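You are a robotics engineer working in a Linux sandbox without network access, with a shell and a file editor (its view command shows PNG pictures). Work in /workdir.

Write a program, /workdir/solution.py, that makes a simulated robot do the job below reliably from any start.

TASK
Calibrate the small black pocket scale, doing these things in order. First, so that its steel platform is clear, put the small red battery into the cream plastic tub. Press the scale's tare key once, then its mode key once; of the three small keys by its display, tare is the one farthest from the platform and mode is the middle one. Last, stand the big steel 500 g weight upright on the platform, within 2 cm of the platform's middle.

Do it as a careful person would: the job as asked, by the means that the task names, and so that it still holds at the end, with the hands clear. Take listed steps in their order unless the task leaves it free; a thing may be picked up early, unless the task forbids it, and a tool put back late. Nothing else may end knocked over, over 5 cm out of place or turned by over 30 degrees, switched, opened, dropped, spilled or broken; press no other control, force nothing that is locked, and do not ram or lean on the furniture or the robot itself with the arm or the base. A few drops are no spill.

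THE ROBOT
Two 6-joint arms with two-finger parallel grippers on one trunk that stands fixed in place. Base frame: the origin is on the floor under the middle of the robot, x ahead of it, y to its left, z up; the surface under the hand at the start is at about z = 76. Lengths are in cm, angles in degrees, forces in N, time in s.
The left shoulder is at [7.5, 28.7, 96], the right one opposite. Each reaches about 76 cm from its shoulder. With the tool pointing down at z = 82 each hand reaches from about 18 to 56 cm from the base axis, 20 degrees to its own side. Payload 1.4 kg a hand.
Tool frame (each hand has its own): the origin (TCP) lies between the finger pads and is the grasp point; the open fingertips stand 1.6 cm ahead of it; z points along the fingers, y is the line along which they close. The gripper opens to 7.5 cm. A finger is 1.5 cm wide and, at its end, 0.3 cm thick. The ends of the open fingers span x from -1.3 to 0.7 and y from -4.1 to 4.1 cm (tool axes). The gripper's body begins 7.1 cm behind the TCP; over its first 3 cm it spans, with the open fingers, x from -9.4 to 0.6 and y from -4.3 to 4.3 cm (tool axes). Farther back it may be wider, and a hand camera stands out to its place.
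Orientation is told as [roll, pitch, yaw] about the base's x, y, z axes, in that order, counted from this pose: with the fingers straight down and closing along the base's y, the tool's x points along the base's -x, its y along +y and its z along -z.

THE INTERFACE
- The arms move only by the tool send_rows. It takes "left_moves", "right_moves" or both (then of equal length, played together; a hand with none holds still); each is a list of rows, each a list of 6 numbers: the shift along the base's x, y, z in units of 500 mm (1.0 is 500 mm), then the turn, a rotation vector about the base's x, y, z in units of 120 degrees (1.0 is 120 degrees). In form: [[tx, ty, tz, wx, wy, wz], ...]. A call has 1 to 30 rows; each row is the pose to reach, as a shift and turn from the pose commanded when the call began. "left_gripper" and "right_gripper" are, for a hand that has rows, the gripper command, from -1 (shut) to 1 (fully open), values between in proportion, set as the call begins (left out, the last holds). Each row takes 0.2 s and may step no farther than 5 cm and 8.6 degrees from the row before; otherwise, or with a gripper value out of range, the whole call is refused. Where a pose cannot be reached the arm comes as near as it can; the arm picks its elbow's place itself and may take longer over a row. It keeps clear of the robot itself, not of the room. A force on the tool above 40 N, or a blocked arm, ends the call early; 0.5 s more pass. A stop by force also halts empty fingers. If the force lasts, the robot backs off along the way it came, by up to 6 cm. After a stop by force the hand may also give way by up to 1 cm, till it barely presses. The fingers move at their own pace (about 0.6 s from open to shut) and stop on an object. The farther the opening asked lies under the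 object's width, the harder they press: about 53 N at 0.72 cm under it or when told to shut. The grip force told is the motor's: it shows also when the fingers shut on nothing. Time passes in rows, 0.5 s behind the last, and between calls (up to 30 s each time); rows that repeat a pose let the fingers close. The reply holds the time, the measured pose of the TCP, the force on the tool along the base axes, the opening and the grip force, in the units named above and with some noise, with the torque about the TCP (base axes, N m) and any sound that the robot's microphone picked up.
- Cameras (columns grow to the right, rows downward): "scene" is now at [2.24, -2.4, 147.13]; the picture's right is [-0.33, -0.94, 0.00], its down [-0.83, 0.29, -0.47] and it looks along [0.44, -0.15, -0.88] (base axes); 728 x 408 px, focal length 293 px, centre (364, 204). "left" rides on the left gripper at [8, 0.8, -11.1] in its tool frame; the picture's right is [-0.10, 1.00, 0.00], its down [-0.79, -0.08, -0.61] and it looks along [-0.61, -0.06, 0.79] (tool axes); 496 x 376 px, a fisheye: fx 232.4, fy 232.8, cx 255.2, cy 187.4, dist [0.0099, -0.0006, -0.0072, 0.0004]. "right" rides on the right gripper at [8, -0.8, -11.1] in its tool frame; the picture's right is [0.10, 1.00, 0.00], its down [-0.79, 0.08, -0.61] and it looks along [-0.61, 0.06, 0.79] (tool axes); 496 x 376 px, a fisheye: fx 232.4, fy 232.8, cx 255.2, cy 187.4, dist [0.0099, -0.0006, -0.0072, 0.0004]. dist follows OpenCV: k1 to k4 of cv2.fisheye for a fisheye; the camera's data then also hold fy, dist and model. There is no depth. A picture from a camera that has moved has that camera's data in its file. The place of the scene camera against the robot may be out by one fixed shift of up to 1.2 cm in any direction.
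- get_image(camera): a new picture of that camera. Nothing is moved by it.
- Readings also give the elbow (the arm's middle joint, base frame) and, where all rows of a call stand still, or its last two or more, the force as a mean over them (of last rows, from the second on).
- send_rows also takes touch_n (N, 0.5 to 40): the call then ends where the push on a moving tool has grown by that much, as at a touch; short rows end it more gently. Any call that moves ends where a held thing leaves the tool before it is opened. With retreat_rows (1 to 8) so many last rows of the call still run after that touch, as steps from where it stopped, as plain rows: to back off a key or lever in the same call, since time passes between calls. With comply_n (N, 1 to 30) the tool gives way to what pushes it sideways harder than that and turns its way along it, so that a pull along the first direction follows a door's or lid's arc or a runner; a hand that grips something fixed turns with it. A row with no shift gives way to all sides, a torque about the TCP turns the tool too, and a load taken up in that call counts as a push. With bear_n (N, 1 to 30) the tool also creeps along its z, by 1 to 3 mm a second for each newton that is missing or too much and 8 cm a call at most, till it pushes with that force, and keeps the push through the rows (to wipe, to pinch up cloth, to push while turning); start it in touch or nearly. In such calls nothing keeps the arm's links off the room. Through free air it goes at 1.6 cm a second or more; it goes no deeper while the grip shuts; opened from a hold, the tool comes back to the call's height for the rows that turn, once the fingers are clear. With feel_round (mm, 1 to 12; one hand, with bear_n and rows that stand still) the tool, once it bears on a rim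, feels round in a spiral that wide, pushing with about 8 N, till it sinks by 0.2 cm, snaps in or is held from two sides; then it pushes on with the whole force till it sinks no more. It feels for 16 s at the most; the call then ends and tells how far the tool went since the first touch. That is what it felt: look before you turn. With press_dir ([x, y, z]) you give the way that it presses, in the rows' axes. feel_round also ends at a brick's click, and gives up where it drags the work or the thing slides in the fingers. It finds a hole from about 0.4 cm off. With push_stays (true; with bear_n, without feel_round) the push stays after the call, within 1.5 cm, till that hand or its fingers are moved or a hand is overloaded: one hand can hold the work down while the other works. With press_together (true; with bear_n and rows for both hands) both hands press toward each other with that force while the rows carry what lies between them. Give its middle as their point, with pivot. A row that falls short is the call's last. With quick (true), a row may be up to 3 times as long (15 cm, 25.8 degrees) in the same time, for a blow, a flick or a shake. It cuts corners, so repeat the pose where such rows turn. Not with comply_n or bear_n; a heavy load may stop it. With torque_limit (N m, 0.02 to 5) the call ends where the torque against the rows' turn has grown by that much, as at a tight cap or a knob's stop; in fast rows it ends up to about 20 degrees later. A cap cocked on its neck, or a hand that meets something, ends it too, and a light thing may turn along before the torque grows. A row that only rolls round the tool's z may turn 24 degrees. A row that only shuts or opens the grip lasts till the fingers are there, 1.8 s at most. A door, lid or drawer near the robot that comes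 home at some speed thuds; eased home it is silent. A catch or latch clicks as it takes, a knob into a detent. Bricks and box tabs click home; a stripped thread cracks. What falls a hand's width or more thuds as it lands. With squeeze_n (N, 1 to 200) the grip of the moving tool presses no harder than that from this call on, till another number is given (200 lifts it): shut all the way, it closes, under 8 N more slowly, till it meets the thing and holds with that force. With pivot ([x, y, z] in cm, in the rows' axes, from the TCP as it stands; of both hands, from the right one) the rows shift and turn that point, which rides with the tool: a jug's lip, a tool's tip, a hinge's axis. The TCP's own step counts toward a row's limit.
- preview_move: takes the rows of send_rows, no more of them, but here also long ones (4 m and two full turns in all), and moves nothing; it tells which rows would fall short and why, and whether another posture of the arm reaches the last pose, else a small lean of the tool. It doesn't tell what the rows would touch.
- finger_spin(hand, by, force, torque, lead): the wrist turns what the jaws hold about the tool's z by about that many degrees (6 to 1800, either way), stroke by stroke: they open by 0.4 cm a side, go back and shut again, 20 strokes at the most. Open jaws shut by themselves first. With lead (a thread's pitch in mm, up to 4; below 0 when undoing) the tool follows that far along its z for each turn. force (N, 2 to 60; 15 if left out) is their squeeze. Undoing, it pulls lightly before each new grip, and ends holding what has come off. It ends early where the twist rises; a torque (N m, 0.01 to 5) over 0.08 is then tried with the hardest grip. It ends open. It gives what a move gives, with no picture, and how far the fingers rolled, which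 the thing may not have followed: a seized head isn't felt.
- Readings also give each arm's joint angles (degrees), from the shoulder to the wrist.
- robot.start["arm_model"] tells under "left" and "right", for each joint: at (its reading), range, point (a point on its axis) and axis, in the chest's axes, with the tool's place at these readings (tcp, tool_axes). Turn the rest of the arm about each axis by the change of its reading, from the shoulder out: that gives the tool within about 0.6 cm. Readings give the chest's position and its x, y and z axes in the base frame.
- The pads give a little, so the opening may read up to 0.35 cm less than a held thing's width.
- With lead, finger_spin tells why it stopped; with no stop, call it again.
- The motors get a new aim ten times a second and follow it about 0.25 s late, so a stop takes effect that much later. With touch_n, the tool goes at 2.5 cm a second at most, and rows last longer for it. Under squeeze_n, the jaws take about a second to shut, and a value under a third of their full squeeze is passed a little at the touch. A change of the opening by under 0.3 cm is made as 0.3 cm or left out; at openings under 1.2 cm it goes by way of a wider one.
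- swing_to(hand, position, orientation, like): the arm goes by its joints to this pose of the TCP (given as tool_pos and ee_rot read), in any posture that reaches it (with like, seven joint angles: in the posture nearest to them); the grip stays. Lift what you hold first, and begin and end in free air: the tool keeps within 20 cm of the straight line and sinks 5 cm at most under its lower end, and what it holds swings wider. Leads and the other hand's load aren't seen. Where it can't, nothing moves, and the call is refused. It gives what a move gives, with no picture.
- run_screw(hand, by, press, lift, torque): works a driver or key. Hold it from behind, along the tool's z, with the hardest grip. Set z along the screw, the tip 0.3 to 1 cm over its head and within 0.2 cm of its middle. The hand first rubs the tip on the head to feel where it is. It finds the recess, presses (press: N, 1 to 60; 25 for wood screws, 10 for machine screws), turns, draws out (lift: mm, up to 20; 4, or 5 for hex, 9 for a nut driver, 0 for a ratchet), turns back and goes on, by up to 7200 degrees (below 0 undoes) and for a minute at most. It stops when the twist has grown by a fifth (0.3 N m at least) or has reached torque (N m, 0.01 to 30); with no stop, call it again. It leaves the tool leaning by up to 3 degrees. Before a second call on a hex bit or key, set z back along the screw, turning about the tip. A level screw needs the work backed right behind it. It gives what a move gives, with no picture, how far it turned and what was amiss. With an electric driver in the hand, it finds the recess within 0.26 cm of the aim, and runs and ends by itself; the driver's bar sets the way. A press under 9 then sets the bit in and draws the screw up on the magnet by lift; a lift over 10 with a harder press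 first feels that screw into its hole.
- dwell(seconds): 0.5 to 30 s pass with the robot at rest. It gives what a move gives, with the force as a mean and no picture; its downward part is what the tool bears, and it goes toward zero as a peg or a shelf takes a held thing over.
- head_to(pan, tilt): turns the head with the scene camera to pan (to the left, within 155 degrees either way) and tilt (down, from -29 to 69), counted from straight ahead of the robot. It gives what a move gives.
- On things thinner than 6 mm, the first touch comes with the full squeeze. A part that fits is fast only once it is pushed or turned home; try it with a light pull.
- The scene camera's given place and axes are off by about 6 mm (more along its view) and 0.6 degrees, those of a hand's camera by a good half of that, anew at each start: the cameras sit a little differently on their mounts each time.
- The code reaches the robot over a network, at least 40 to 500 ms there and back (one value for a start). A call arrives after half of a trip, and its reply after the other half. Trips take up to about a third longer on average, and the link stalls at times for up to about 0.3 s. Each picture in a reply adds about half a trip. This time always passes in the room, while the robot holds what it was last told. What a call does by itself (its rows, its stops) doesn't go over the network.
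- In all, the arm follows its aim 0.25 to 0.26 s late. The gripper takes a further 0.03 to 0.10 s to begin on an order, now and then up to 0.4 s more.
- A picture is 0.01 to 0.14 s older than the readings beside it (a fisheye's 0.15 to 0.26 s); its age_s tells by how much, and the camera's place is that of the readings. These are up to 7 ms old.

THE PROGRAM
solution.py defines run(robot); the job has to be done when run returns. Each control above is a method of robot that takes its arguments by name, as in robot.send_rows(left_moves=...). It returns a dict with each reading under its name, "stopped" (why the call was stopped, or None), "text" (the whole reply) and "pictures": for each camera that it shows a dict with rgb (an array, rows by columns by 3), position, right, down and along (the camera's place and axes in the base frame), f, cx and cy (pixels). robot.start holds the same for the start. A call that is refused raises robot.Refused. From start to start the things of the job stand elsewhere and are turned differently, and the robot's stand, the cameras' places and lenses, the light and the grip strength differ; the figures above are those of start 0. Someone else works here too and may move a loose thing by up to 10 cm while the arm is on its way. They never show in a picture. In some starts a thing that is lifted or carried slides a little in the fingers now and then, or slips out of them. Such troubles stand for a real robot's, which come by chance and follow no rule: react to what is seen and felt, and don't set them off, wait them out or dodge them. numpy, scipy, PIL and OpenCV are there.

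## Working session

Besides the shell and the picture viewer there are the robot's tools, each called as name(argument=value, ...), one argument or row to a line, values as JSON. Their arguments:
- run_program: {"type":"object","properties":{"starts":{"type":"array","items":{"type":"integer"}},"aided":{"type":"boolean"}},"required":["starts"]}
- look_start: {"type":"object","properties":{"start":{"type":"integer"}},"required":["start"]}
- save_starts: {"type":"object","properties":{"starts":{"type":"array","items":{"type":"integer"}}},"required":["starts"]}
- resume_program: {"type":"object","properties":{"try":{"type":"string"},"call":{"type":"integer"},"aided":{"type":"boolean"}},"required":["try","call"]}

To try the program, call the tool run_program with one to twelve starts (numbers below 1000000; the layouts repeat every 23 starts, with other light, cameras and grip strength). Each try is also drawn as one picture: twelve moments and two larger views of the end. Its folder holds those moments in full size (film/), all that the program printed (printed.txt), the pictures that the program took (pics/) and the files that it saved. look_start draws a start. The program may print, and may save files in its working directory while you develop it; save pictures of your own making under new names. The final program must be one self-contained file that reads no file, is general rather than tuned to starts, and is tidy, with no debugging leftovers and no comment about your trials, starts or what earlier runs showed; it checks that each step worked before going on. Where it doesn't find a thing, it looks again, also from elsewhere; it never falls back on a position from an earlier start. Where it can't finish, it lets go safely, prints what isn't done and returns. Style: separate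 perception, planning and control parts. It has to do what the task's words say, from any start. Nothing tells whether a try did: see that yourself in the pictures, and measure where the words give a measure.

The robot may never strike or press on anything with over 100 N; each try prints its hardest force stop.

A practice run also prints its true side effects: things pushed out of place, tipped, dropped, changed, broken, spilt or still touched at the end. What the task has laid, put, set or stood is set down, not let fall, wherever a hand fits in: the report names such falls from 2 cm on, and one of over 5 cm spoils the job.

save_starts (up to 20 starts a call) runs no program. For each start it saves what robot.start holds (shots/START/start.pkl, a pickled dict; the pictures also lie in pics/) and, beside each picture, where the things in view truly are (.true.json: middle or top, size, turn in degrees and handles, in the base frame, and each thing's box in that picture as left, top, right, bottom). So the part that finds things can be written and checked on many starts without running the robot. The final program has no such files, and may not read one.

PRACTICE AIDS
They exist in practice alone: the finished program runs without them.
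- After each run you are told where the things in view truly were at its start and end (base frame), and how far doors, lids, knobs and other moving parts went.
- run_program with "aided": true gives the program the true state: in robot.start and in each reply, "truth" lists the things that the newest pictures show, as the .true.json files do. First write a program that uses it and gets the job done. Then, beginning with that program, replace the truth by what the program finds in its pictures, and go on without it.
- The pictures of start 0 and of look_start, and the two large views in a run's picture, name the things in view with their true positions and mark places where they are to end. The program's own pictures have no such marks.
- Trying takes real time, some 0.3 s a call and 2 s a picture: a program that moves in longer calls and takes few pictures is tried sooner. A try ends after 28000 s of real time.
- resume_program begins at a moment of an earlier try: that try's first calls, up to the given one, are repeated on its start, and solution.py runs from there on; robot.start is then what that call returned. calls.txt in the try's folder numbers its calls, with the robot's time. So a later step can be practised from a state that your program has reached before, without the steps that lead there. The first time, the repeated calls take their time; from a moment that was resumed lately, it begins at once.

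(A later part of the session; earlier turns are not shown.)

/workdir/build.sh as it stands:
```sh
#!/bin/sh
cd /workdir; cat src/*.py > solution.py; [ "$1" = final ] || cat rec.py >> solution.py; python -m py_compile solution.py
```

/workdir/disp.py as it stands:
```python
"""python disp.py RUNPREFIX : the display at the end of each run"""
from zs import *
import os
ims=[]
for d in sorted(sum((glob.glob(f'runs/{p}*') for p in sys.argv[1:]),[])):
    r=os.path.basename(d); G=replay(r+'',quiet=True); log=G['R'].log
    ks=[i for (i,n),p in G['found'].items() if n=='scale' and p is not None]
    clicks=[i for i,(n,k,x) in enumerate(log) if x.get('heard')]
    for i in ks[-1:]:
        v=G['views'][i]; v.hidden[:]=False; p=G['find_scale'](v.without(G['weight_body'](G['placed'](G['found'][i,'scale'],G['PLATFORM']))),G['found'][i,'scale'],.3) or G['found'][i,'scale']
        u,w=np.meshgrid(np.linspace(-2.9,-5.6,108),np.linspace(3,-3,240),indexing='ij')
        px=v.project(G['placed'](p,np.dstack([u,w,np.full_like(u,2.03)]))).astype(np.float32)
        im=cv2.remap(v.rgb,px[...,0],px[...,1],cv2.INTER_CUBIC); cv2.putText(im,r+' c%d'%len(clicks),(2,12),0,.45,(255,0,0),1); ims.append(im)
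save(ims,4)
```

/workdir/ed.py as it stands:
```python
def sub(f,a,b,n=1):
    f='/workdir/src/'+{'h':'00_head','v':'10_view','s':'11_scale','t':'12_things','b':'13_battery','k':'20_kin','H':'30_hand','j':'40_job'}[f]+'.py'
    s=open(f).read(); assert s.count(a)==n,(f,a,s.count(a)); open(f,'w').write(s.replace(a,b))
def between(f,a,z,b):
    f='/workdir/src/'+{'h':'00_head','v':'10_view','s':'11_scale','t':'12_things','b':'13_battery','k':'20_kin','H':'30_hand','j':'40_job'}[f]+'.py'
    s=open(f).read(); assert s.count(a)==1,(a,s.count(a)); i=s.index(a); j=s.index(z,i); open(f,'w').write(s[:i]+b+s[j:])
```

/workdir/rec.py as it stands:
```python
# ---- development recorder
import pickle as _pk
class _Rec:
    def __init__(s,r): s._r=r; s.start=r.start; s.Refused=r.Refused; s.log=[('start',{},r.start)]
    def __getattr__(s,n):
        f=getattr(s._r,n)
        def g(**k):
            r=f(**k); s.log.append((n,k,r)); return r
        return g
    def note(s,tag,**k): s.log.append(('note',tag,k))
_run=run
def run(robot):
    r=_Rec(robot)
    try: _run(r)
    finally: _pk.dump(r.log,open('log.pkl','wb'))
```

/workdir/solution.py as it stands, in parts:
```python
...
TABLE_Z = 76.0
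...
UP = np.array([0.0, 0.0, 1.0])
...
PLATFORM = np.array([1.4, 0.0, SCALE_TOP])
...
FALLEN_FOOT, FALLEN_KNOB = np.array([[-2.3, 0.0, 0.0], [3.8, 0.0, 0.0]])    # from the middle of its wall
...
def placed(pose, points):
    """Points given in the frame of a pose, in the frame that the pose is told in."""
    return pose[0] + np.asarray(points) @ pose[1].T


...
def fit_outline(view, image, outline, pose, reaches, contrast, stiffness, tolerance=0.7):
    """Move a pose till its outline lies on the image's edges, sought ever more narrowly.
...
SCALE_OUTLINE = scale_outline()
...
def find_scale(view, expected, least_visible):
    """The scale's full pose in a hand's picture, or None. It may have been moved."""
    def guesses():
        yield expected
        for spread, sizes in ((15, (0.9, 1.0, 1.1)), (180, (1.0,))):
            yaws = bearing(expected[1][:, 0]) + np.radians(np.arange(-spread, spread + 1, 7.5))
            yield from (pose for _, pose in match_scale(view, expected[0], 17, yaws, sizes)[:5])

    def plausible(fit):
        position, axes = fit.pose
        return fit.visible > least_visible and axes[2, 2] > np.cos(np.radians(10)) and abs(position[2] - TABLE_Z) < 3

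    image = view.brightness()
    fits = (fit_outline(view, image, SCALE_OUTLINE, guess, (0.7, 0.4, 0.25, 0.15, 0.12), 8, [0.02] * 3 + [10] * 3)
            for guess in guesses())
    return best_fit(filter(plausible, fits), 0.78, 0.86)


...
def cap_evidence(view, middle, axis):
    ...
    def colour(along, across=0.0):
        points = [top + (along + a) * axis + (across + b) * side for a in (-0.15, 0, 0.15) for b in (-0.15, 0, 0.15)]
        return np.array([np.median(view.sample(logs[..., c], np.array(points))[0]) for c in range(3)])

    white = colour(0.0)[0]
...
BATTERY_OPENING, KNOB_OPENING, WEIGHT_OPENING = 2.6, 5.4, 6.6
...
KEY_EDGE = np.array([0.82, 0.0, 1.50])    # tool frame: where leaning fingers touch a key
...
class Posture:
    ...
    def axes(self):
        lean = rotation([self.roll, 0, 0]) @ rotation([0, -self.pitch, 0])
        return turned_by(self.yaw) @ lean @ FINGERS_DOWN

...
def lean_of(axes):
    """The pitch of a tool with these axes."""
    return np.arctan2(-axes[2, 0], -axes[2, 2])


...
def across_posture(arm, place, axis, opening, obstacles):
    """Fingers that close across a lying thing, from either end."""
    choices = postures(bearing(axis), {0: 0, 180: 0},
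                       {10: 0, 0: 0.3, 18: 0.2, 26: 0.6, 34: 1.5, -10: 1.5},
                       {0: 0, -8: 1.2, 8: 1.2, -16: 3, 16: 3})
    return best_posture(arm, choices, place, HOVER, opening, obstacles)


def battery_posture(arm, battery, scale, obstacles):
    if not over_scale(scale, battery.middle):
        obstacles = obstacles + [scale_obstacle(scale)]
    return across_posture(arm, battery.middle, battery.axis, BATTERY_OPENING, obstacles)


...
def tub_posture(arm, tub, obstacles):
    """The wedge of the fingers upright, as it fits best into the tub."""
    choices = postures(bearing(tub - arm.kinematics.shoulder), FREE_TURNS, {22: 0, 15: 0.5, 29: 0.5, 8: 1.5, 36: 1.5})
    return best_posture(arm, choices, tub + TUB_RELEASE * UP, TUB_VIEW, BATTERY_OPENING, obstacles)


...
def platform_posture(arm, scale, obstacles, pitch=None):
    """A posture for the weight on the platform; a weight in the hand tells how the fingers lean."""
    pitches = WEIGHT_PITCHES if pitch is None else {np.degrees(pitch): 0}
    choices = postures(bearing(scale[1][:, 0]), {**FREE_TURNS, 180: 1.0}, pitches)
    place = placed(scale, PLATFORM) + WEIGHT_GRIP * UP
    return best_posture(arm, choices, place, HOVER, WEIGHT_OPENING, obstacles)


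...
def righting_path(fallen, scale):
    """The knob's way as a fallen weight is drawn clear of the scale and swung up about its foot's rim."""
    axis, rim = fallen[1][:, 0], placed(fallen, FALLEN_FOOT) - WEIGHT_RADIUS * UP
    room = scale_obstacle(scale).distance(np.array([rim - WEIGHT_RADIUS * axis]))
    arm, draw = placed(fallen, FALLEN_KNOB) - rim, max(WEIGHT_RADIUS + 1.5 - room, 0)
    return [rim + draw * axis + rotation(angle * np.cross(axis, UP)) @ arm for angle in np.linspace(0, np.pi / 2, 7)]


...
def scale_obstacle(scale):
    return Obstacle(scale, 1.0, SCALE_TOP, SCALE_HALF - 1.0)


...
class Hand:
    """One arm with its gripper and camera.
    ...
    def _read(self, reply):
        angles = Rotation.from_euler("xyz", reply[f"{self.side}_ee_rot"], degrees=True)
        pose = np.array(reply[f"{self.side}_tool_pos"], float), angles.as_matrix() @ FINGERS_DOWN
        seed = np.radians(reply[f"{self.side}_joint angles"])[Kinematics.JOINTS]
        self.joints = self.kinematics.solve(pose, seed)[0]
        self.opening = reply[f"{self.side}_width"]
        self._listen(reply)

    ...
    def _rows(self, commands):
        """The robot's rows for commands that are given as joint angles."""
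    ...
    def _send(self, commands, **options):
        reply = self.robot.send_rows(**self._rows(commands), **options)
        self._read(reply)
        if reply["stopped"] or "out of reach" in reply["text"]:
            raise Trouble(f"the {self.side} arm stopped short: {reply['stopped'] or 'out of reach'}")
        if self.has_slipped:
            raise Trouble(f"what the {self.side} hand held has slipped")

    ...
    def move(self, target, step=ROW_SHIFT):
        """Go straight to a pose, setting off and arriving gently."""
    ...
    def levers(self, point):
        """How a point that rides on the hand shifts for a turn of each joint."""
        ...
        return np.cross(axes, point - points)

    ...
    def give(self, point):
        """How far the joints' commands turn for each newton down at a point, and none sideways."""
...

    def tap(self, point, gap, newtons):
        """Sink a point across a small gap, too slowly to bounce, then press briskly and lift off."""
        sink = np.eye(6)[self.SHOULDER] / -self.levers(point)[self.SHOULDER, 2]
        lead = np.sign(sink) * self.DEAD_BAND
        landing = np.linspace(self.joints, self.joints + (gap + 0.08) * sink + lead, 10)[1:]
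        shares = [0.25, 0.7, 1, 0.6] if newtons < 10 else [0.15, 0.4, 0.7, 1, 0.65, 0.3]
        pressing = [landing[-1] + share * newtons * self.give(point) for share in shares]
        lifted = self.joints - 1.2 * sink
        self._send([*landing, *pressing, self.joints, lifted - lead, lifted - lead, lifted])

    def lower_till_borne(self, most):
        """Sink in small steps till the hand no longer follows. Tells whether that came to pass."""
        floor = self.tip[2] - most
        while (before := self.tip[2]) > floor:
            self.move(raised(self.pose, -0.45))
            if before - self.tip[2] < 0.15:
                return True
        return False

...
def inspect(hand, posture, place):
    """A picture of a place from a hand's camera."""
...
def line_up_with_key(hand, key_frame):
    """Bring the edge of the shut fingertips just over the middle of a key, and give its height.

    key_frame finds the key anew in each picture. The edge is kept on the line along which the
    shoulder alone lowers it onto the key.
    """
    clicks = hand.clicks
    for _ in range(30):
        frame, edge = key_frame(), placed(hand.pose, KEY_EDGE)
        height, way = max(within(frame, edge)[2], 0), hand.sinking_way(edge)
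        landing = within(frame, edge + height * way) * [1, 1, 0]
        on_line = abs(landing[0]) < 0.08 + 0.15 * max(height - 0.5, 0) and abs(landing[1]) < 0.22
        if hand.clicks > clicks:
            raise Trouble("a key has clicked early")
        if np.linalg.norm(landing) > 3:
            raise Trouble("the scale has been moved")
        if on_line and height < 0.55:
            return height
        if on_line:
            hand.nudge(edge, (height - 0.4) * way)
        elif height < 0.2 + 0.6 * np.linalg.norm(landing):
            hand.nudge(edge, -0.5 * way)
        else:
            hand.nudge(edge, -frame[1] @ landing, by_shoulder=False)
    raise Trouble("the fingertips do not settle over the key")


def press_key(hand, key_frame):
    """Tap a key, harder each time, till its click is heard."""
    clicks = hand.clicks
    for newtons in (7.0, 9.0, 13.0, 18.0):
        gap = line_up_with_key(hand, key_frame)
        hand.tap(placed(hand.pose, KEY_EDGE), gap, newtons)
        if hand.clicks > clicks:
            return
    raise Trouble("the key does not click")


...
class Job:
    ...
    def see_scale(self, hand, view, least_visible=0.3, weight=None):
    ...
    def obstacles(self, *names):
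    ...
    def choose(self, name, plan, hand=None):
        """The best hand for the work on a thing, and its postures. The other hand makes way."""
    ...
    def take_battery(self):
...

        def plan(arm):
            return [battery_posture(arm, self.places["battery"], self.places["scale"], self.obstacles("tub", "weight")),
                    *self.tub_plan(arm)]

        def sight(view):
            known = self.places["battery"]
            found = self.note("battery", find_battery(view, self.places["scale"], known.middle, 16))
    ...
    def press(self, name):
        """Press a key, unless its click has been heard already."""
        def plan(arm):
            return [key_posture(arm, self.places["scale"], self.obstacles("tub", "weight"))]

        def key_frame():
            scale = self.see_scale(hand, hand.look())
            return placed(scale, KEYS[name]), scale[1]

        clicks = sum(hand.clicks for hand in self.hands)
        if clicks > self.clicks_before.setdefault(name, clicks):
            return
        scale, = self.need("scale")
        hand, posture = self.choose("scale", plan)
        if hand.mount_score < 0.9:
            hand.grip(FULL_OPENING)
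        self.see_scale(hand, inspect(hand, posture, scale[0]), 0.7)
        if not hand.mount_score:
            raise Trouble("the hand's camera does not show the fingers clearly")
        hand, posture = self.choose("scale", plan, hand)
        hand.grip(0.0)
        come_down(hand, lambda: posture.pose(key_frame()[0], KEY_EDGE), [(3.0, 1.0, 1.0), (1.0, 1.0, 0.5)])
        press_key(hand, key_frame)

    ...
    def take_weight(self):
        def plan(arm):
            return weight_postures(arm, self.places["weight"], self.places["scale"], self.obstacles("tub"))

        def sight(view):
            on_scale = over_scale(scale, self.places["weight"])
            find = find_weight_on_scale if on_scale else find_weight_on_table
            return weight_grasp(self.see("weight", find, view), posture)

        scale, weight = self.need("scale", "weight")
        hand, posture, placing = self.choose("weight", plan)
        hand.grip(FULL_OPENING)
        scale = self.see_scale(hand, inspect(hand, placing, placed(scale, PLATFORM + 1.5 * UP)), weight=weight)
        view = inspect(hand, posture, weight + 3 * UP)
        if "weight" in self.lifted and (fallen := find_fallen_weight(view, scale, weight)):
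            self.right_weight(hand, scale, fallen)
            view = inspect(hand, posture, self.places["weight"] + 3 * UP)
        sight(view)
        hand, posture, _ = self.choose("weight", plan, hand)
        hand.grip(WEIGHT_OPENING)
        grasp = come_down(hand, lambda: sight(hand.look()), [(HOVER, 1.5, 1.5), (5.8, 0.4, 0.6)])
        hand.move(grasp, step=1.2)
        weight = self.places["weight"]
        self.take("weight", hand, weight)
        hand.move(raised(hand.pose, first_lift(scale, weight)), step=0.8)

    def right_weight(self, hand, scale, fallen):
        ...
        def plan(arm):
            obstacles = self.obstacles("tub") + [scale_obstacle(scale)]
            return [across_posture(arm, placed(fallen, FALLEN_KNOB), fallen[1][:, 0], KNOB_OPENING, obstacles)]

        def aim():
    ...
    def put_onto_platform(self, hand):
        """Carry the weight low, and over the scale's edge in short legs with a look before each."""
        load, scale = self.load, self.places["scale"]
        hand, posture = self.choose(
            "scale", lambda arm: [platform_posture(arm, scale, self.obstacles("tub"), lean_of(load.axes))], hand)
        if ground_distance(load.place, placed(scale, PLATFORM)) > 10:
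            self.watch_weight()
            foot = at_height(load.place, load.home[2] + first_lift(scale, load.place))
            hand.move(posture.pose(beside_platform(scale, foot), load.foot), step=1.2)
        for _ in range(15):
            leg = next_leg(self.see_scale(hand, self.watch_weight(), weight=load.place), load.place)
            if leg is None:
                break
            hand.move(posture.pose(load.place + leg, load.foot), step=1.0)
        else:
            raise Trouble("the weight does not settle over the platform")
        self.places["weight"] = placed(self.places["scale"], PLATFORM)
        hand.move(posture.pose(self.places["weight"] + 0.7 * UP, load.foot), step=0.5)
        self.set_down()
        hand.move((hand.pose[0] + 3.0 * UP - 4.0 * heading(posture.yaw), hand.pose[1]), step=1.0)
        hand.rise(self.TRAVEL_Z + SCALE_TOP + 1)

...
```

View /workdir/v/a.png

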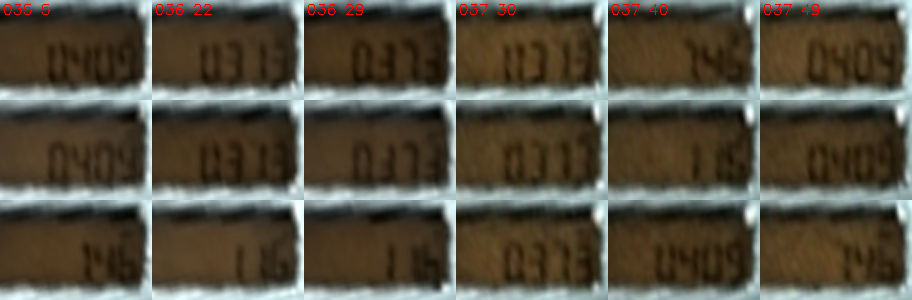

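```bash
cd /workdir && cat > e4.py <<'EOF'
from ed import *
between('H','    def tap(self','    def lower_till_borne','''    def tap(self, point, gap, newtons):
        """Sink a point across a small gap, press, and lift off again, all in one move.

        A key may count twice if it is struck or if it lingers half down: so the point lands
        slowly, and the push comes and goes briskly.
        """
        sink = np.eye(6)[self.SHOULDER] / -self.levers(point)[self.SHOULDER, 2]
        lead = np.sign(sink) * self.DEAD_BAND
        landing = np.linspace(self.joints, self.joints + (gap - 0.05) * sink + lead, 11)[1:]
        pressing = [landing[-1] + share * newtons * self.give(point) for share in (0.55, 1, 1, 0.4)]
        lifted = self.joints - 1.2 * sink
        self._send([*landing, *pressing, self.joints, lifted - lead, lifted - lead, lifted])

''')
sub('j','0.15 * max(height - 0.5, 0)','0.15 * max(height - 0.6, 0)')
sub('j','on_line and height < 0.55:','on_line and height < 0.68:')
sub('j','(height - 0.4) * way','(height - 0.5) * way')
sub('j','height < 0.2 + 0.6 *','height < 0.25 + 0.6 *')
sub('j','(7.0, 9.0, 13.0, 18.0)','(8.0, 10.0, 14.0)')
sub('j','[(3.0, 1.0, 1.0), (1.0, 1.0, 0.5)]','[(3.0, 1.0, 1.0), (1.2, 1.0, 0.5)]')
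# long lines
sub('s','''        return fit.visible > least_visible and axes[2, 2] > np.cos(np.radians(10)) and abs(position[2] - TABLE_Z) < 3
''','''        on_table = axes[2, 2] > np.cos(np.radians(10)) and abs(position[2] - TABLE_Z) < 3
        return on_table and fit.visible > least_visible
''')
sub('s','''    fits = (fit_outline(view, image, SCALE_OUTLINE, guess, (0.7, 0.4, 0.25, 0.15, 0.12), 8, [0.02] * 3 + [10] * 3)
''','''    fits = (fit_outline(view, image, SCALE_OUTLINE, guess, (0.7, 0.4, 0.25, 0.15, 0.12), 8,
                        [0.02] * 3 + [10] * 3)
''')
sub('b','''        points = [top + (along + a) * axis + (across + b) * side for a in (-0.15, 0, 0.15) for b in (-0.15, 0, 0.15)]
''','''        points = [top + (along + a) * axis + (across + b) * side
                  for a, b in product((-0.15, 0, 0.15), repeat=2)]
''')
sub('k','''FREE_TURNS, {22: 0, 15: 0.5, 29: 0.5, 8: 1.5, 36: 1.5})''','''FREE_TURNS,
                       {22: 0, 15: 0.5, 29: 0.5, 8: 1.5, 36: 1.5})''')
sub('k','''@ arm for angle in np.linspace(0, np.pi / 2, 7)]''','''@ arm
            for angle in np.linspace(0, np.pi / 2, 7)]''')
sub('j','''            return [battery_posture(arm, self.places["battery"], self.places["scale"], self.obstacles("tub", "weight")),
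''','''            obstacles = self.obstacles("tub", "weight")
            return [battery_posture(arm, self.places["battery"], self.places["scale"], obstacles),
''')
sub('j','''        scale = self.see_scale(hand, inspect(hand, placing, placed(scale, PLATFORM + 1.5 * UP)), weight=weight)
''','''        view = inspect(hand, placing, placed(scale, PLATFORM + 1.5 * UP))
        scale = self.see_scale(hand, view, weight=weight)
''')
sub('j','''            obstacles = self.obstacles("tub") + [scale_obstacle(scale)]
            return [across_posture(arm, placed(fallen, FALLEN_KNOB), fallen[1][:, 0], KNOB_OPENING, obstacles)]
''','''            knob, obstacles = placed(fallen, FALLEN_KNOB), self.obstacles("tub") + [scale_obstacle(scale)]
            return [across_posture(arm, knob, fallen[1][:, 0], KNOB_OPENING, obstacles)]
''')
sub('j','''        load, scale = self.load, self.places["scale"]
        hand, posture = self.choose(
            "scale", lambda arm: [platform_posture(arm, scale, self.obstacles("tub"), lean_of(load.axes))], hand)
''','''        def plan(arm):
            return [platform_posture(arm, scale, self.obstacles("tub"), lean_of(load.axes))]

        load, scale = self.load, self.places["scale"]
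        hand, posture = self.choose("scale", plan, hand)
''')
EOF
python e4.py && ./build.sh final && python unused.py && awk 'length>110' solution.py | wc -l && python - <<'EOF'
import pickle, numpy as np
from solution import *
for run in ('030_start65','030_start73','030_start66'):
    log=pickle.load(open(f'runs/{run}/log.pkl','rb'))
    i=[i for i,e in enumerate(log) if e[2].get('heard')][0]
    class R: start=log[0][2]
    h=Hand(R(),'right'); h._read(log[i][2])
    def send(c,**k):
        d=np.diff(np.vstack([np.zeros(6),h._rows(c)['right_moves']]),axis=0)
        print(run,len(d),'max step',round(np.linalg.norm(d[:,:3],axis=1).max()*50,2),round(np.linalg.norm(d[:,3:],axis=1).max()*120,2))
    h._send=send
    for n in (8,14): h.tap(placed(h.pose,KEY_EDGE),0.68,n)
EOF
./build.sh
```

```text
def run
0
030_start65 18 max step 2.87 3.65
030_start65 18 max step 4.16 5.82
030_start73 18 max step 1.75 3.76
030_start73 18 max step 2.25 4.44
030_start66 18 max step 1.53 4.41
030_start66 18 max step 1.53 4.41
```

run_program(
  starts=[76,77,78,79,80,81,82,83,84,85,86,88],
)

```text
start 76: the program ran to its end; ended at 174 s after 119 calls; force stops 0; side effects: none; picture: runs/038_start76/film.png
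truly, at the start (base frame, cm): battery middle [45.7, 1.3, 78.6], turned 103.0 degrees; spent battery tub middle [30.5, 13.2, 79.0], turned -172.0 degrees; calibration weight middle [45.2, -18.2, 79.3], turned -49.0 degrees; pocket scale platform top [44.9, 0.0, 78.1], turned -90.0 degrees; pocket scale middle [43.5, 0.0, 77.1], turned -90.0 degrees; weighing dish middle [55.5, 27.5, 77.1], turned -90.0 degrees; tester slider middle [54.4, -33.7, 77.7], slid to 0.0 (shut 0.0, open 2.0); battery tester middle [56.6, -37.0, 77.0], turned -90.0 degrees; small weighing dish middle [65.0, 27.5, 76.8], turned -90.0 degrees
truly, at the end (base frame, cm): battery middle [30.6, 13.9, 76.9], turned 146.0 degrees; spent battery tub middle [30.5, 13.4, 79.0], turned -172.0 degrees; calibration weight middle [44.5, 0.0, 81.4], turned -70.0 degrees; pocket scale platform top [44.9, 0.0, 78.1], turned -90.0 degrees; tester slider middle [54.4, -33.7, 77.7], slid to 0.0 (shut 0.0, open 2.0); weighing dish middle [55.5, 27.5, 77.1], turned -90.0 degrees; battery tester middle [56.6, -37.0, 77.0], turned -90.0 degrees; wash bowl middle [40.0, -65.5, 78.8], turned -90.0 degrees; pocket scale middle [43.5, 0.0, 77.1], turned -90.0 degrees; teaspoon middle [60.0, 47.0, 76.7], turned -82.0 degrees
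truly, parts that move: tester slider slides from 0 (shut) to 20 (open) mm: 0 at the start, 0 to 0 on the way, 0 at the end; left work table drawer slides from 0 (shut) to 661 (open) mm: 0 at the start, 0 to 0 on the way, 0 at the end; tare key slides from 0 (shut) to 1 (open) mm: -0 at the start, -0 to -0 on the way, -0 at the end; mode key slides from 0 (shut) to 1 (open) mm: -0 at the start, -0 to -0 on the way, -0 at the end; power key slides from 0 (shut) to 1 (open) mm: -0 at the start, -0 to -0 on the way, -0 at the end; right work table drawer slides from 0 (shut) to 661 (open) mm: 0 at the start, 0 to 0 on the way, 0 at the end; case hook turns from 0 (shut) to 70 (open) degrees: 0 at the start, 0 to 0 on the way, 0 at the end
The job is done.

start 77: the program ran to its end; ended at 176 s after 115 calls; force stops 0; side effects: none; picture: runs/038_start77/film.png
truly, at the start (base frame, cm): battery middle [44.1, -1.8, 78.6], turned 60.0 degrees; spent battery tub middle [42.2, 29.8, 79.0], turned 116.0 degrees; calibration weight middle [41.3, -12.8, 79.3], turned -127.0 degrees; pocket scale platform top [44.9, 0.0, 78.1], turned -90.0 degrees; pocket scale middle [43.5, 0.0, 77.1], turned -90.0 degrees; weighing dish middle [55.5, 27.5, 77.1], turned -90.0 degrees; small weighing dish middle [65.0, 27.5, 76.8], turned -90.0 degrees; tester slider middle [54.4, -33.7, 77.7], slid to 0.0 (shut 0.0, open 2.0)
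truly, at the end (base frame, cm): battery middle [42.0, 29.7, 76.9], turned 178.0 degrees; spent battery tub middle [42.2, 29.8, 79.0], turned 116.0 degrees; tare key middle [38.6, -2.0, 77.9], slid to -0.0 (shut 0.0, open 0.1); mode key middle [39.3, -2.0, 77.9], slid to -0.0 (shut 0.0, open 0.1); calibration weight middle [44.6, 0.0, 81.4], turned -152.0 degrees; pocket scale platform top [44.9, 0.0, 78.1], turned -90.0 degrees; weighing dish middle [55.5, 27.5, 77.1], turned -90.0 degrees; tester slider middle [54.4, -33.7, 77.7], slid to 0.0 (shut 0.0, open 2.0); power key middle [39.9, -2.0, 77.9], slid to -0.0 (shut 0.0, open 0.1); battery tester middle [56.6, -37.0, 77.0], turned -90.0 degrees; pocket scale middle [43.5, 0.0, 77.1], turned -90.0 degrees; wash bowl middle [40.0, -65.5, 78.8], turned -90.0 degrees; teaspoon middle [60.0, 47.0, 76.7], turned -82.0 degrees
truly, parts that move: tester slider slides from 0 (shut) to 20 (open) mm: 0 at the start, 0 to 0 on the way, 0 at the end; left work table drawer slides from 0 (shut) to 661 (open) mm: 0 at the start, 0 to 0 on the way, 0 at the end; right work table drawer slides from 0 (shut) to 661 (open) mm: 0 at the start, 0 to 0 on the way, 0 at the end; power key slides from 0 (shut) to 1 (open) mm: -0 at the start, -0 to -0 on the way, -0 at the end; tare key slides from 0 (shut) to 1 (open) mm: -0 at the start, -0 to -0 on the way, -0 at the end; mode key slides from 0 (shut) to 1 (open) mm: -0 at the start, -0 to -0 on the way, -0 at the end; case hook turns from 0 (shut) to 70 (open) degrees: 0 at the start, 0 to 0 on the way, 0 at the end
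The job is done.

start 78: the program ran to its end; ended at 164 s after 102 calls; force stops 0; side effects: none; picture: runs/038_start78/film.png
truly, at the start (base frame, cm): battery middle [50.6, 1.6, 78.6], turned 110.0 degrees; spent battery tub middle [51.3, 19.3, 79.0], turned -162.0 degrees; calibration weight middle [46.3, -17.3, 79.3], turned -171.0 degrees; pocket scale platform top [49.9, 0.0, 78.1], turned -90.0 degrees; pocket scale middle [48.5, 0.0, 77.1], turned -90.0 degrees; weighing dish middle [60.5, 27.5, 77.1], turned -90.0 degrees; tester slider middle [59.4, -33.7, 77.7], slid to 0.0 (shut 0.0, open 2.0)
truly, at the end (base frame, cm): battery middle [50.9, 19.6, 76.9], turned 166.0 degrees; spent battery tub middle [51.3, 19.3, 79.0], turned -162.0 degrees; tare key middle [43.6, -2.0, 77.9], slid to -0.0 (shut 0.0, open 0.1); mode key middle [44.3, -2.0, 77.9], slid to -0.0 (shut 0.0, open 0.1); calibration weight middle [49.8, -0.1, 81.4], turned -174.0 degrees; pocket scale platform top [49.9, 0.0, 78.1], turned -90.0 degrees; tester slider middle [59.4, -33.7, 77.7], slid to 0.0 (shut 0.0, open 2.0); weighing dish middle [60.5, 27.5, 77.1], turned -90.0 degrees; power key middle [44.9, -2.0, 77.9], slid to -0.0 (shut 0.0, open 0.1); battery tester middle [61.6, -37.0, 77.0], turned -90.0 degrees; pocket scale middle [48.5, 0.0, 77.1], turned -90.0 degrees
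truly, parts that move: tester slider slides from 0 (shut) to 20 (open) mm: 0 at the start, 0 to 0 on the way, 0 at the end; left work table drawer slides from 0 (shut) to 661 (open) mm: 0 at the start, 0 to 0 on the way, 0 at the end; tare key slides from 0 (shut) to 1 (open) mm: -0 at the start, -0 to -0 on the way, -0 at the end; mode key slides from 0 (shut) to 1 (open) mm: -0 at the start, -0 to -0 on the way, -0 at the end; power key slides from 0 (shut) to 1 (open) mm: -0 at the start, -0 to -0 on the way, -0 at the end; right work table drawer slides from 0 (shut) to 661 (open) mm: 0 at the start, 0 to 0 on the way, 0 at the end; case hook turns from 0 (shut) to 70 (open) degrees: 0 at the start, 0 to 0 on the way, 0 at the end
The job is done.

start 79: the program ran to its end; ended at 209 s after 111 calls; force stops 0; side effects: none; picture: runs/038_start79/film.png
truly, at the start (base frame, cm): battery middle [42.1, -4.3, 78.6], turned -174.0 degrees; spent battery tub middle [44.7, 19.2, 79.0], turned 6.0 degrees; calibration weight middle [40.2, -32.2, 79.3], turned -88.0 degrees; pocket scale platform top [44.9, -5.0, 78.1], turned -90.0 degrees; pocket scale middle [43.5, -5.0, 77.1], turned -90.0 degrees; weighing dish middle [55.5, 22.5, 77.1], turned -90.0 degrees; tester slider middle [54.4, -38.7, 77.7], slid to 0.0 (shut 0.0, open 2.0); battery tester middle [56.6, -42.0, 77.0], turned -90.0 degrees
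truly, at the end (base frame, cm): battery middle [44.4, 19.4, 76.9], turned 160.0 degrees; spent battery tub middle [44.6, 19.3, 79.0], turned 7.0 degrees; tare key middle [38.6, -7.0, 77.9], slid to -0.0 (shut 0.0, open 0.1); mode key middle [39.3, -7.0, 77.9], slid to -0.0 (shut 0.0, open 0.1); calibration weight middle [44.4, -4.9, 81.4], turned -83.0 degrees; pocket scale platform top [44.9, -5.0, 78.1], turned -90.0 degrees; power key middle [39.9, -7.0, 77.9], slid to -0.0 (shut 0.0, open 0.1); tester slider middle [54.4, -38.7, 77.7], slid to 0.0 (shut 0.0, open 2.0); weighing dish middle [55.5, 22.5, 77.1], turned -90.0 degrees; pocket scale middle [43.5, -5.0, 77.1], turned -90.0 degrees; battery tester middle [56.6, -42.0, 77.0], turned -90.0 degrees; teaspoon middle [60.0, 42.0, 76.7], turned -82.0 degrees
truly, parts that move: tester slider slides from 0 (shut) to 20 (open) mm: 0 at the start, 0 to 0 on the way, 0 at the end; right work table drawer slides from 0 (shut) to 661 (open) mm: 0 at the start, 0 to 0 on the way, 0 at the end; tare key slides from 0 (shut) to 1 (open) mm: -0 at the start, -0 to -0 on the way, -0 at the end; mode key slides from 0 (shut) to 1 (open) mm: -0 at the start, -0 to -0 on the way, -0 at the end; power key slides from 0 (shut) to 1 (open) mm: -0 at the start, -0 to -0 on the way, -0 at the end; left work table drawer slides from 0 (shut) to 661 (open) mm: 0 at the start, 0 to 0 on the way, 0 at the end; case hook turns from 0 (shut) to 70 (open) degrees: 0 at the start, 0 to 0 on the way, 0 at the end
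The job is done.

start 80: the program ran to its end; ended at 185 s after 155 calls; force stops 0; side effects: none; picture: runs/038_start80/film.png
truly, at the start (base frame, cm): battery middle [39.8, 1.8, 78.6], turned 82.0 degrees; spent battery tub middle [30.1, 12.3, 79.0], turned -43.0 degrees; calibration weight middle [31.5, -15.5, 79.3], turned 99.0 degrees; pocket scale platform top [39.9, 0.0, 78.1], turned -90.0 degrees; pocket scale middle [38.5, 0.0, 77.1], turned -90.0 degrees; weighing dish middle [50.5, 27.5, 77.1], turned -90.0 degrees; small weighing dish middle [60.0, 27.5, 76.8], turned -90.0 degrees; tester slider middle [49.4, -33.7, 77.7], slid to 0.0 (shut 0.0, open 2.0); woven mat middle [63.0, -2.0, 76.1], its own corners [[46.5, 21.0, 76.1], [46.5, -25.0, 76.1], [79.5, -25.0, 76.1], [79.5, 21.0, 76.1]], 100% lying open
truly, at the end (base frame, cm): battery middle [30.6, 12.3, 76.9], turned 144.0 degrees; spent battery tub middle [30.1, 12.3, 79.0], turned -43.0 degrees; calibration weight middle [39.6, 0.1, 81.4], turned 73.0 degrees; pocket scale platform top [39.9, 0.0, 78.1], turned -90.0 degrees; tester slider middle [49.4, -33.7, 77.7], slid to 0.0 (shut 0.0, open 2.0); weighing dish middle [50.5, 27.5, 77.1], turned -90.0 degrees; battery tester middle [51.6, -37.0, 77.0], turned -90.0 degrees; teaspoon middle [55.0, 47.0, 76.7], turned -82.0 degrees; wash bowl middle [35.0, -65.5, 78.8], turned -90.0 degrees; pocket scale middle [38.5, 0.0, 77.1], turned -90.0 degrees; small weighing dish middle [60.0, 27.5, 76.8], turned -90.0 degrees; battery middle [58.0, -46.2, 76.9], turned 0.0 degrees; lid middle [65.0, 39.0, 84.2], turned -82.0 degrees
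truly, parts that move: tester slider slides from 0 (shut) to 20 (open) mm: 0 at the start, 0 to 0 on the way, 0 at the end; tare key slides from 0 (shut) to 1 (open) mm: -0 at the start, -0 to -0 on the way, -0 at the end; mode key slides from 0 (shut) to 1 (open) mm: -0 at the start, -0 to -0 on the way, -0 at the end; power key slides from 0 (shut) to 1 (open) mm: -0 at the start, -0 to -0 on the way, -0 at the end; case hook turns from 0 (shut) to 70 (open) degrees: 0 at the start, 0 to 0 on the way, 0 at the end
The job is done.

start 81: the program ran to its end; ended at 215 s after 102 calls; force stops 0; side effects: none; picture: runs/038_start81/film.png
truly, at the start (base frame, cm): battery middle [43.9, -2.2, 78.5], turned 62.0 degrees; spent battery tub middle [49.6, 16.2, 79.0], turned 20.0 degrees; calibration weight middle [54.0, -28.7, 79.3], turned -79.0 degrees; pocket scale platform top [49.9, -5.0, 78.1], turned -90.0 degrees; pocket scale middle [48.5, -5.0, 77.1], turned -90.0 degrees; tester slider middle [59.4, -38.7, 77.7], slid to 0.0 (shut 0.0, open 2.0); weighing dish middle [60.5, 22.5, 77.1], turned -90.0 degrees
truly, at the end (base frame, cm): battery middle [49.8, 16.4, 76.9], turned 161.0 degrees; spent battery tub middle [49.4, 16.1, 79.0], turned 20.0 degrees; tare key middle [43.6, -7.0, 77.9], slid to -0.0 (shut 0.0, open 0.1); mode key middle [44.3, -7.0, 77.9], slid to -0.0 (shut 0.0, open 0.1); calibration weight middle [49.7, -4.9, 81.4], turned -79.0 degrees; pocket scale platform top [49.9, -5.0, 78.1], turned -90.0 degrees; power key middle [44.9, -7.0, 77.9], slid to -0.0 (shut 0.0, open 0.1); tester slider middle [59.4, -38.7, 77.7], slid to 0.0 (shut 0.0, open 2.0); pocket scale middle [48.5, -5.0, 77.1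], turned -90.0 degrees; battery tester middle [61.6, -42.0, 77.0], turned -90.0 degrees; weighing dish middle [60.5, 22.5, 77.1], turned -90.0 degrees
truly, parts that move: tester slider slides from 0 (shut) to 20 (open) mm: 0 at the start, 0 to 0 on the way, 0 at the end; left work table drawer slides from 0 (shut) to 661 (open) mm: 0 at the start, 0 to 0 on the way, 0 at the end; tare key slides from 0 (shut) to 1 (open) mm: -0 at the start, -0 to -0 on the way, -0 at the end; mode key slides from 0 (shut) to 1 (open) mm: -0 at the start, -0 to -0 on the way, -0 at the end; power key slides from 0 (shut) to 1 (open) mm: -0 at the start, -0 to -0 on the way, -0 at the end; right work table drawer slides from 0 (shut) to 661 (open) mm: 0 at the start, 0 to 0 on the way, 0 at the end; case hook turns from 0 (shut) to 70 (open) degrees: 0 at the start, 0 to 0 on the way, 0 at the end; weight case lid turns from 0 (shut) to 92 (open) degrees: -0 at the start, -0 to -0 on the way, -0 at the end
The job is done.

start 82: the program ran to its end; ended at 218 s after 106 calls; force stops 0; side effects: none; picture: runs/038_start82/film.png
truly, at the start (base frame, cm): battery middle [47.4, 1.8, 78.6], turned 158.0 degrees; spent battery tub middle [43.1, 19.0, 79.0], turned -146.0 degrees; calibration weight middle [48.3, -9.6, 79.3], turned 36.0 degrees; pocket scale platform top [44.9, 0.0, 78.1], turned -90.0 degrees; pocket scale middle [43.5, 0.0, 77.1], turned -90.0 degrees; weighing dish middle [55.5, 27.5, 77.1], turned -90.0 degrees; tester slider middle [54.4, -33.7, 77.7], slid to 0.0 (shut 0.0, open 2.0)
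truly, at the end (base frame, cm): battery middle [42.7, 19.0, 76.9], turned 169.0 degrees; spent battery tub middle [43.1, 19.0, 79.0], turned -146.0 degrees; tare key middle [38.6, -2.0, 77.9], slid to -0.0 (shut 0.0, open 0.1); mode key middle [39.3, -2.0, 77.9], slid to -0.0 (shut 0.0, open 0.1); calibration weight middle [44.6, 0.2, 81.4], turned 8.0 degrees; pocket scale platform top [44.9, 0.0, 78.1], turned -90.0 degrees; tester slider middle [54.4, -33.7, 77.7], slid to 0.0 (shut 0.0, open 2.0); weighing dish middle [55.5, 27.5, 77.1], turned -90.0 degrees; battery tester middle [56.6, -37.0, 77.0], turned -90.0 degrees; power key middle [39.9, -2.0, 77.9], slid to -0.0 (shut 0.0, open 0.1); wash bowl middle [40.0, -65.5, 78.8], turned -90.0 degrees; pocket scale middle [43.5, 0.0, 77.1], turned -90.0 degrees; teaspoon middle [60.0, 47.0, 76.7], turned -82.0 degrees; battery middle [63.0, -46.2, 76.9], turned 0.0 degrees
truly, parts that move: tester slider slides from 0 (shut) to 20 (open) mm: 0 at the start, 0 to 0 on the way, 0 at the end; left work table drawer slides from 0 (shut) to 661 (open) mm: 0 at the start, 0 to 0 on the way, 0 at the end; tare key slides from 0 (shut) to 1 (open) mm: -0 at the start, -0 to -0 on the way, -0 at the end; mode key slides from 0 (shut) to 1 (open) mm: -0 at the start, -0 to -0 on the way, -0 at the end; power key slides from 0 (shut) to 1 (open) mm: -0 at the start, -0 to -0 on the way, -0 at the end; right work table drawer slides from 0 (shut) to 661 (open) mm: 0 at the start, 0 to 0 on the way, 0 at the end; case hook turns from 0 (shut) to 70 (open) degrees: 0 at the start, 0 to 0 on the way, 0 at the end; tester needle turns from -44 (shut) to 46 (open) degrees: -44 at the start, -44 to -44 on the way, -44 at the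 end
The job is done.

start 83: the program ran to its end; ended at 171 s after 107 calls; force stops 0; side effects: none; picture: runs/038_start83/film.png
truly, at the start (base frame, cm): battery middle [45.1, 2.0, 78.6], turned -177.0 degrees; spent battery tub middle [38.2, 15.3, 79.0], turned 18.0 degrees; calibration weight middle [50.5, -18.8, 79.3], turned 152.0 degrees; pocket scale platform top [49.9, 0.0, 78.1], turned -90.0 degrees; pocket scale middle [48.5, 0.0, 77.1], turned -90.0 degrees
truly, at the end (base frame, cm): battery middle [38.3, 15.4, 76.9], turned 160.0 degrees; spent battery tub middle [38.2, 15.3, 79.0], turned 18.0 degrees; calibration weight middle [49.8, -0.1, 81.4], turned 155.0 degrees; pocket scale platform top [49.9, 0.0, 78.1], turned -90.0 degrees; weighing dish middle [60.5, 27.5, 77.1], turned -90.0 degrees; battery tester middle [61.6, -37.0, 77.0], turned -90.0 degrees; wash bowl middle [45.0, -65.5, 78.8], turned -90.0 degrees
truly, parts that move: tester slider slides from 0 (shut) to 20 (open) mm: 0 at the start, 0 to 0 on the way, 0 at the end; left work table drawer slides from 0 (shut) to 661 (open) mm: 0 at the start, 0 to 0 on the way, 0 at the end; tare key slides from 0 (shut) to 1 (open) mm: -0 at the start, -0 to -0 on the way, -0 at the end; mode key slides from 0 (shut) to 1 (open) mm: -0 at the start, -0 to -0 on the way, -0 at the end; power key slides from 0 (shut) to 1 (open) mm: -0 at the start, -0 to -0 on the way, -0 at the end; right work table drawer slides from 0 (shut) to 661 (open) mm: 0 at the start, 0 to 0 on the way, 0 at the end; case hook turns from 0 (shut) to 70 (open) degrees: 0 at the start, 0 to 0 on the way, 0 at the end
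The job is done.

start 84: the program ran to its end; ended at 194 s after 117 calls; force stops 0; side effects: none; picture: runs/038_start84/film.png
truly, at the start (base frame, cm): battery middle [41.3, 1.8, 78.5], turned -7.0 degrees; spent battery tub middle [34.8, 23.7, 79.0], turned -49.0 degrees; calibration weight middle [40.4, -20.1, 79.3], turned 86.0 degrees; pocket scale platform top [44.9, 5.0, 78.1], turned -90.0 degrees; pocket scale middle [43.5, 5.0, 77.1], turned -90.0 degrees; tester slider middle [54.4, -28.7, 77.7], slid to 0.0 (shut 0.0, open 2.0); weighing dish middle [55.5, 32.5, 77.1], turned -90.0 degrees
truly, at the end (base frame, cm): battery middle [34.7, 23.7, 76.9], turned -18.0 degrees; spent battery tub middle [34.8, 23.7, 79.0], turned -49.0 degrees; tare key middle [38.6, 3.0, 77.9], slid to -0.0 (shut 0.0, open 0.1); mode key middle [39.3, 3.0, 77.9], slid to -0.0 (shut 0.0, open 0.1); calibration weight middle [44.5, 5.1, 81.4], turned 63.0 degrees; pocket scale platform top [44.9, 5.0, 78.1], turned -90.0 degrees; tester slider middle [54.4, -28.7, 77.7], slid to 0.0 (shut 0.0, open 2.0); battery tester middle [56.6, -32.0, 77.0], turned -90.0 degrees; wash bowl middle [40.0, -60.5, 78.8], turned -90.0 degrees; weighing dish middle [55.5, 32.5, 77.1], turned -90.0 degrees; power key middle [39.9, 3.0, 77.9], slid to -0.0 (shut 0.0, open 0.1); pocket scale middle [43.5, 5.0, 77.1], turned -90.0 degrees; battery middle [63.0, -41.2, 76.9], turned 0.0 degrees; battery middle [63.0, -43.7, 76.9], turned 0.0 degrees
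truly, parts that move: tester slider slides from 0 (shut) to 20 (open) mm: 0 at the start, 0 to 0 on the way, 0 at the end; right work table drawer slides from 0 (shut) to 661 (open) mm: 0 at the start, 0 to 0 on the way, 0 at the end; left work table drawer slides from 0 (shut) to 661 (open) mm: 0 at the start, 0 to 0 on the way, 0 at the end; tare key slides from 0 (shut) to 1 (open) mm: -0 at the start, -0 to -0 on the way, -0 at the end; mode key slides from 0 (shut) to 1 (open) mm: -0 at the start, -0 to -0 on the way, -0 at the end; power key slides from 0 (shut) to 1 (open) mm: -0 at the start, -0 to -0 on the way, -0 at the end; tester needle turns from -44 (shut) to 46 (open) degrees: -44 at the start, -44 to -44 on the way, -44 at the end; case hook turns from 0 (shut) to 70 (open) degrees: 0 at the start, 0 to 0 on the way, 0 at the end
The job is done.

start 85: the program ran to its end; ended at 279 s after 150 calls; force stops 0; side effects: none; picture: runs/038_start85/film.png
truly, at the start (base frame, cm): battery middle [42.6, 2.5, 78.6], turned -134.0 degrees; spent battery tub middle [39.1, 19.8, 79.0], turned 153.0 degrees; calibration weight middle [47.1, -17.3, 79.3], turned 177.0 degrees; pocket scale platform top [44.9, 5.0, 78.1], turned -90.0 degrees; pocket scale middle [43.5, 5.0, 77.1], turned -90.0 degrees; tester slider middle [54.4, -28.7, 77.7], slid to 0.0 (shut 0.0, open 2.0); weighing dish middle [55.5, 32.5, 77.1], turned -90.0 degrees; battery tester middle [56.6, -32.0, 77.0], turned -90.0 degrees
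truly, at the end (base frame, cm): battery middle [39.2, 19.8, 76.9], turned 163.0 degrees; spent battery tub middle [39.1, 19.8, 79.0], turned 153.0 degrees; tare key middle [38.6, 3.0, 77.9], slid to -0.0 (shut 0.0, open 0.1); mode key middle [39.3, 3.0, 77.9], slid to -0.0 (shut 0.0, open 0.1); calibration weight middle [44.6, 4.8, 81.4], turned -127.0 degrees; pocket scale platform top [44.9, 5.0, 78.1], turned -90.0 degrees; tester slider middle [54.4, -28.7, 77.7], slid to 0.0 (shut 0.0, open 2.0); weighing dish middle [55.5, 32.5, 77.1], turned -90.0 degrees; power key middle [39.9, 3.0, 77.9], slid to -0.0 (shut 0.0, open 0.1); wash bowl middle [40.0, -60.5, 78.8], turned -90.0 degrees; battery tester middle [56.6, -32.0, 77.0], turned -90.0 degrees; pocket scale middle [43.5, 5.0, 77.1], turned -90.0 degrees; teaspoon middle [60.0, 52.0, 76.7], turned -82.0 degrees; small weighing dish middle [65.0, 32.5, 76.8], turned -90.0 degrees
truly, parts that move: tester slider slides from 0 (shut) to 20 (open) mm: 0 at the start, 0 to 0 on the way, 0 at the end; left work table drawer slides from 0 (shut) to 661 (open) mm: 0 at the start, 0 to 0 on the way, 0 at the end; right work table drawer slides from 0 (shut) to 661 (open) mm: 0 at the start, 0 to 0 on the way, 0 at the end; tare key slides from 0 (shut) to 1 (open) mm: -0 at the start, -0 to -0 on the way, -0 at the end; mode key slides from 0 (shut) to 1 (open) mm: -0 at the start, -0 to -0 on the way, -0 at the end; power key slides from 0 (shut) to 1 (open) mm: -0 at the start, -0 to -0 on the way, -0 at the end; case hook turns from 0 (shut) to 70 (open) degrees: 0 at the start, 0 to 0 on the way, 0 at the end
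Trouble: the right arm stopped short: stopped in row 7 (right hand): the held thing left the tool; the commanded pose is now the measured one.
Trouble: the weight is lost from sight.
The job is done.

start 86: the program ran to its end; ended at 207 s after 139 calls; force stops 0; side effects: none; picture: runs/038_start86/film.png
truly, at the start (base frame, cm): battery middle [39.0, -3.6, 78.6], turned -64.0 degrees; spent battery tub middle [36.6, 6.3, 79.0], turned -167.0 degrees; calibration weight middle [38.1, -26.6, 79.3], turned -135.0 degrees; pocket scale platform top [39.9, -5.0, 78.1], turned -90.0 degrees; pocket scale middle [38.5, -5.0, 77.1], turned -90.0 degrees; tester slider middle [49.4, -38.7, 77.7], slid to 0.0 (shut 0.0, open 2.0); weighing dish middle [50.5, 22.5, 77.1], turned -90.0 degrees; battery tester middle [51.6, -42.0, 77.0], turned -90.0 degrees; woven mat middle [63.0, -7.0, 76.1], its own corners [[46.5, 16.0, 76.1], [46.5, -30.0, 76.1], [79.5, -30.0, 76.1], [79.5, 16.0, 76.1]], 100% lying open; small weighing dish middle [60.0, 22.5, 76.8], turned -90.0 degrees
truly, at the end (base frame, cm): battery middle [36.3, 6.5, 76.9], turned -34.0 degrees; spent battery tub middle [36.6, 6.4, 79.0], turned -166.0 degrees; tare key middle [33.6, -7.0, 77.9], slid to -0.0 (shut 0.0, open 0.1); calibration weight middle [39.8, -4.9, 81.4], turned -142.0 degrees; pocket scale platform top [39.9, -5.0, 78.1], turned -90.0 degrees; tester slider middle [49.4, -38.7, 77.7], slid to 0.0 (shut 0.0, open 2.0); battery tester middle [51.6, -42.0, 77.0], turned -90.0 degrees; weighing dish middle [50.5, 22.5, 77.1], turned -90.0 degrees; pocket scale middle [38.5, -5.0, 77.1], turned -90.0 degrees; teaspoon middle [55.0, 42.0, 76.7], turned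 -82.0 degrees; lid middle [65.0, 34.0, 84.2], turned -82.0 degrees; small weighing dish middle [60.0, 22.5, 76.8], turned -90.0 degrees; battery middle [58.0, -53.7, 76.9], turned 0.0 degrees; lentil jar middle [65.0, 34.0, 80.3], turned -82.0 degrees
truly, parts that move: tester slider slides from 0 (shut) to 20 (open) mm: 0 at the start, 0 to 0 on the way, 0 at the end; tare key slides from 0 (shut) to 1 (open) mm: -0 at the start, -0 to -0 on the way, -0 at the end; mode key slides from 0 (shut) to 1 (open) mm: -0 at the start, -0 to -0 on the way, -0 at the end; power key slides from 0 (shut) to 1 (open) mm: -0 at the start, -0 to -0 on the way, -0 at the end; case hook turns from 0 (shut) to 70 (open) degrees: 0 at the start, 0 to 0 on the way, 0 at the end
The job is done.

start 88: the program ran to its end; ended at 266 s after 122 calls; force stops 0; side effects: none; picture: runs/038_start88/film.png
truly, at the start (base frame, cm): battery middle [55.6, 1.0, 78.6], turned 167.0 degrees; spent battery tub middle [46.5, 16.3, 79.0], turned -147.0 degrees; calibration weight middle [52.3, -16.0, 79.3], turned -49.0 degrees; pocket scale platform top [54.9, 0.0, 78.1], turned -90.0 degrees; pocket scale middle [53.5, 0.0, 77.1], turned -90.0 degrees; weighing dish middle [65.5, 27.5, 77.1], turned -90.0 degrees
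truly, at the end (base frame, cm): battery middle [46.5, 16.4, 76.9], turned 166.0 degrees; spent battery tub middle [46.5, 16.3, 79.0], turned -147.0 degrees; calibration weight middle [54.5, 0.1, 81.4], turned -67.0 degrees; pocket scale platform top [54.9, 0.0, 78.1], turned -90.0 degrees
truly, parts that move: tester slider slides from 0 (shut) to 20 (open) mm: 0 at the start, 0 to 0 on the way, 0 at the end; left work table drawer slides from 0 (shut) to 661 (open) mm: 0 at the start, 0 to 0 on the way, 0 at the end; tare key slides from 0 (shut) to 1 (open) mm: -0 at the start, -0 to -0 on the way, -0 at the end; mode key slides from 0 (shut) to 1 (open) mm: -0 at the start, -0 to -0 on the way, -0 at the end; power key slides from 0 (shut) to 1 (open) mm: -0 at the start, -0 to -0 on the way, -0 at the end; right work table drawer slides from 0 (shut) to 661 (open) mm: 0 at the start, 0 to 0 on the way, 0 at the end; case hook turns from 0 (shut) to 70 (open) degrees: 0 at the start, 0 to 0 on the way, 0 at the end; weight case lid turns from 0 (shut) to 92 (open) degrees: -0 at the start, -0 to -0 on the way, -0 at the end
Trouble: the right arm stopped short: stopped in row 6 (right hand): the held thing left the tool; the commanded pose is now the measured one.
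The job is done.
```

```bash
cd /workdir && python disp.py 038 2>&1 | tail -3
```

```text
(no output)
```

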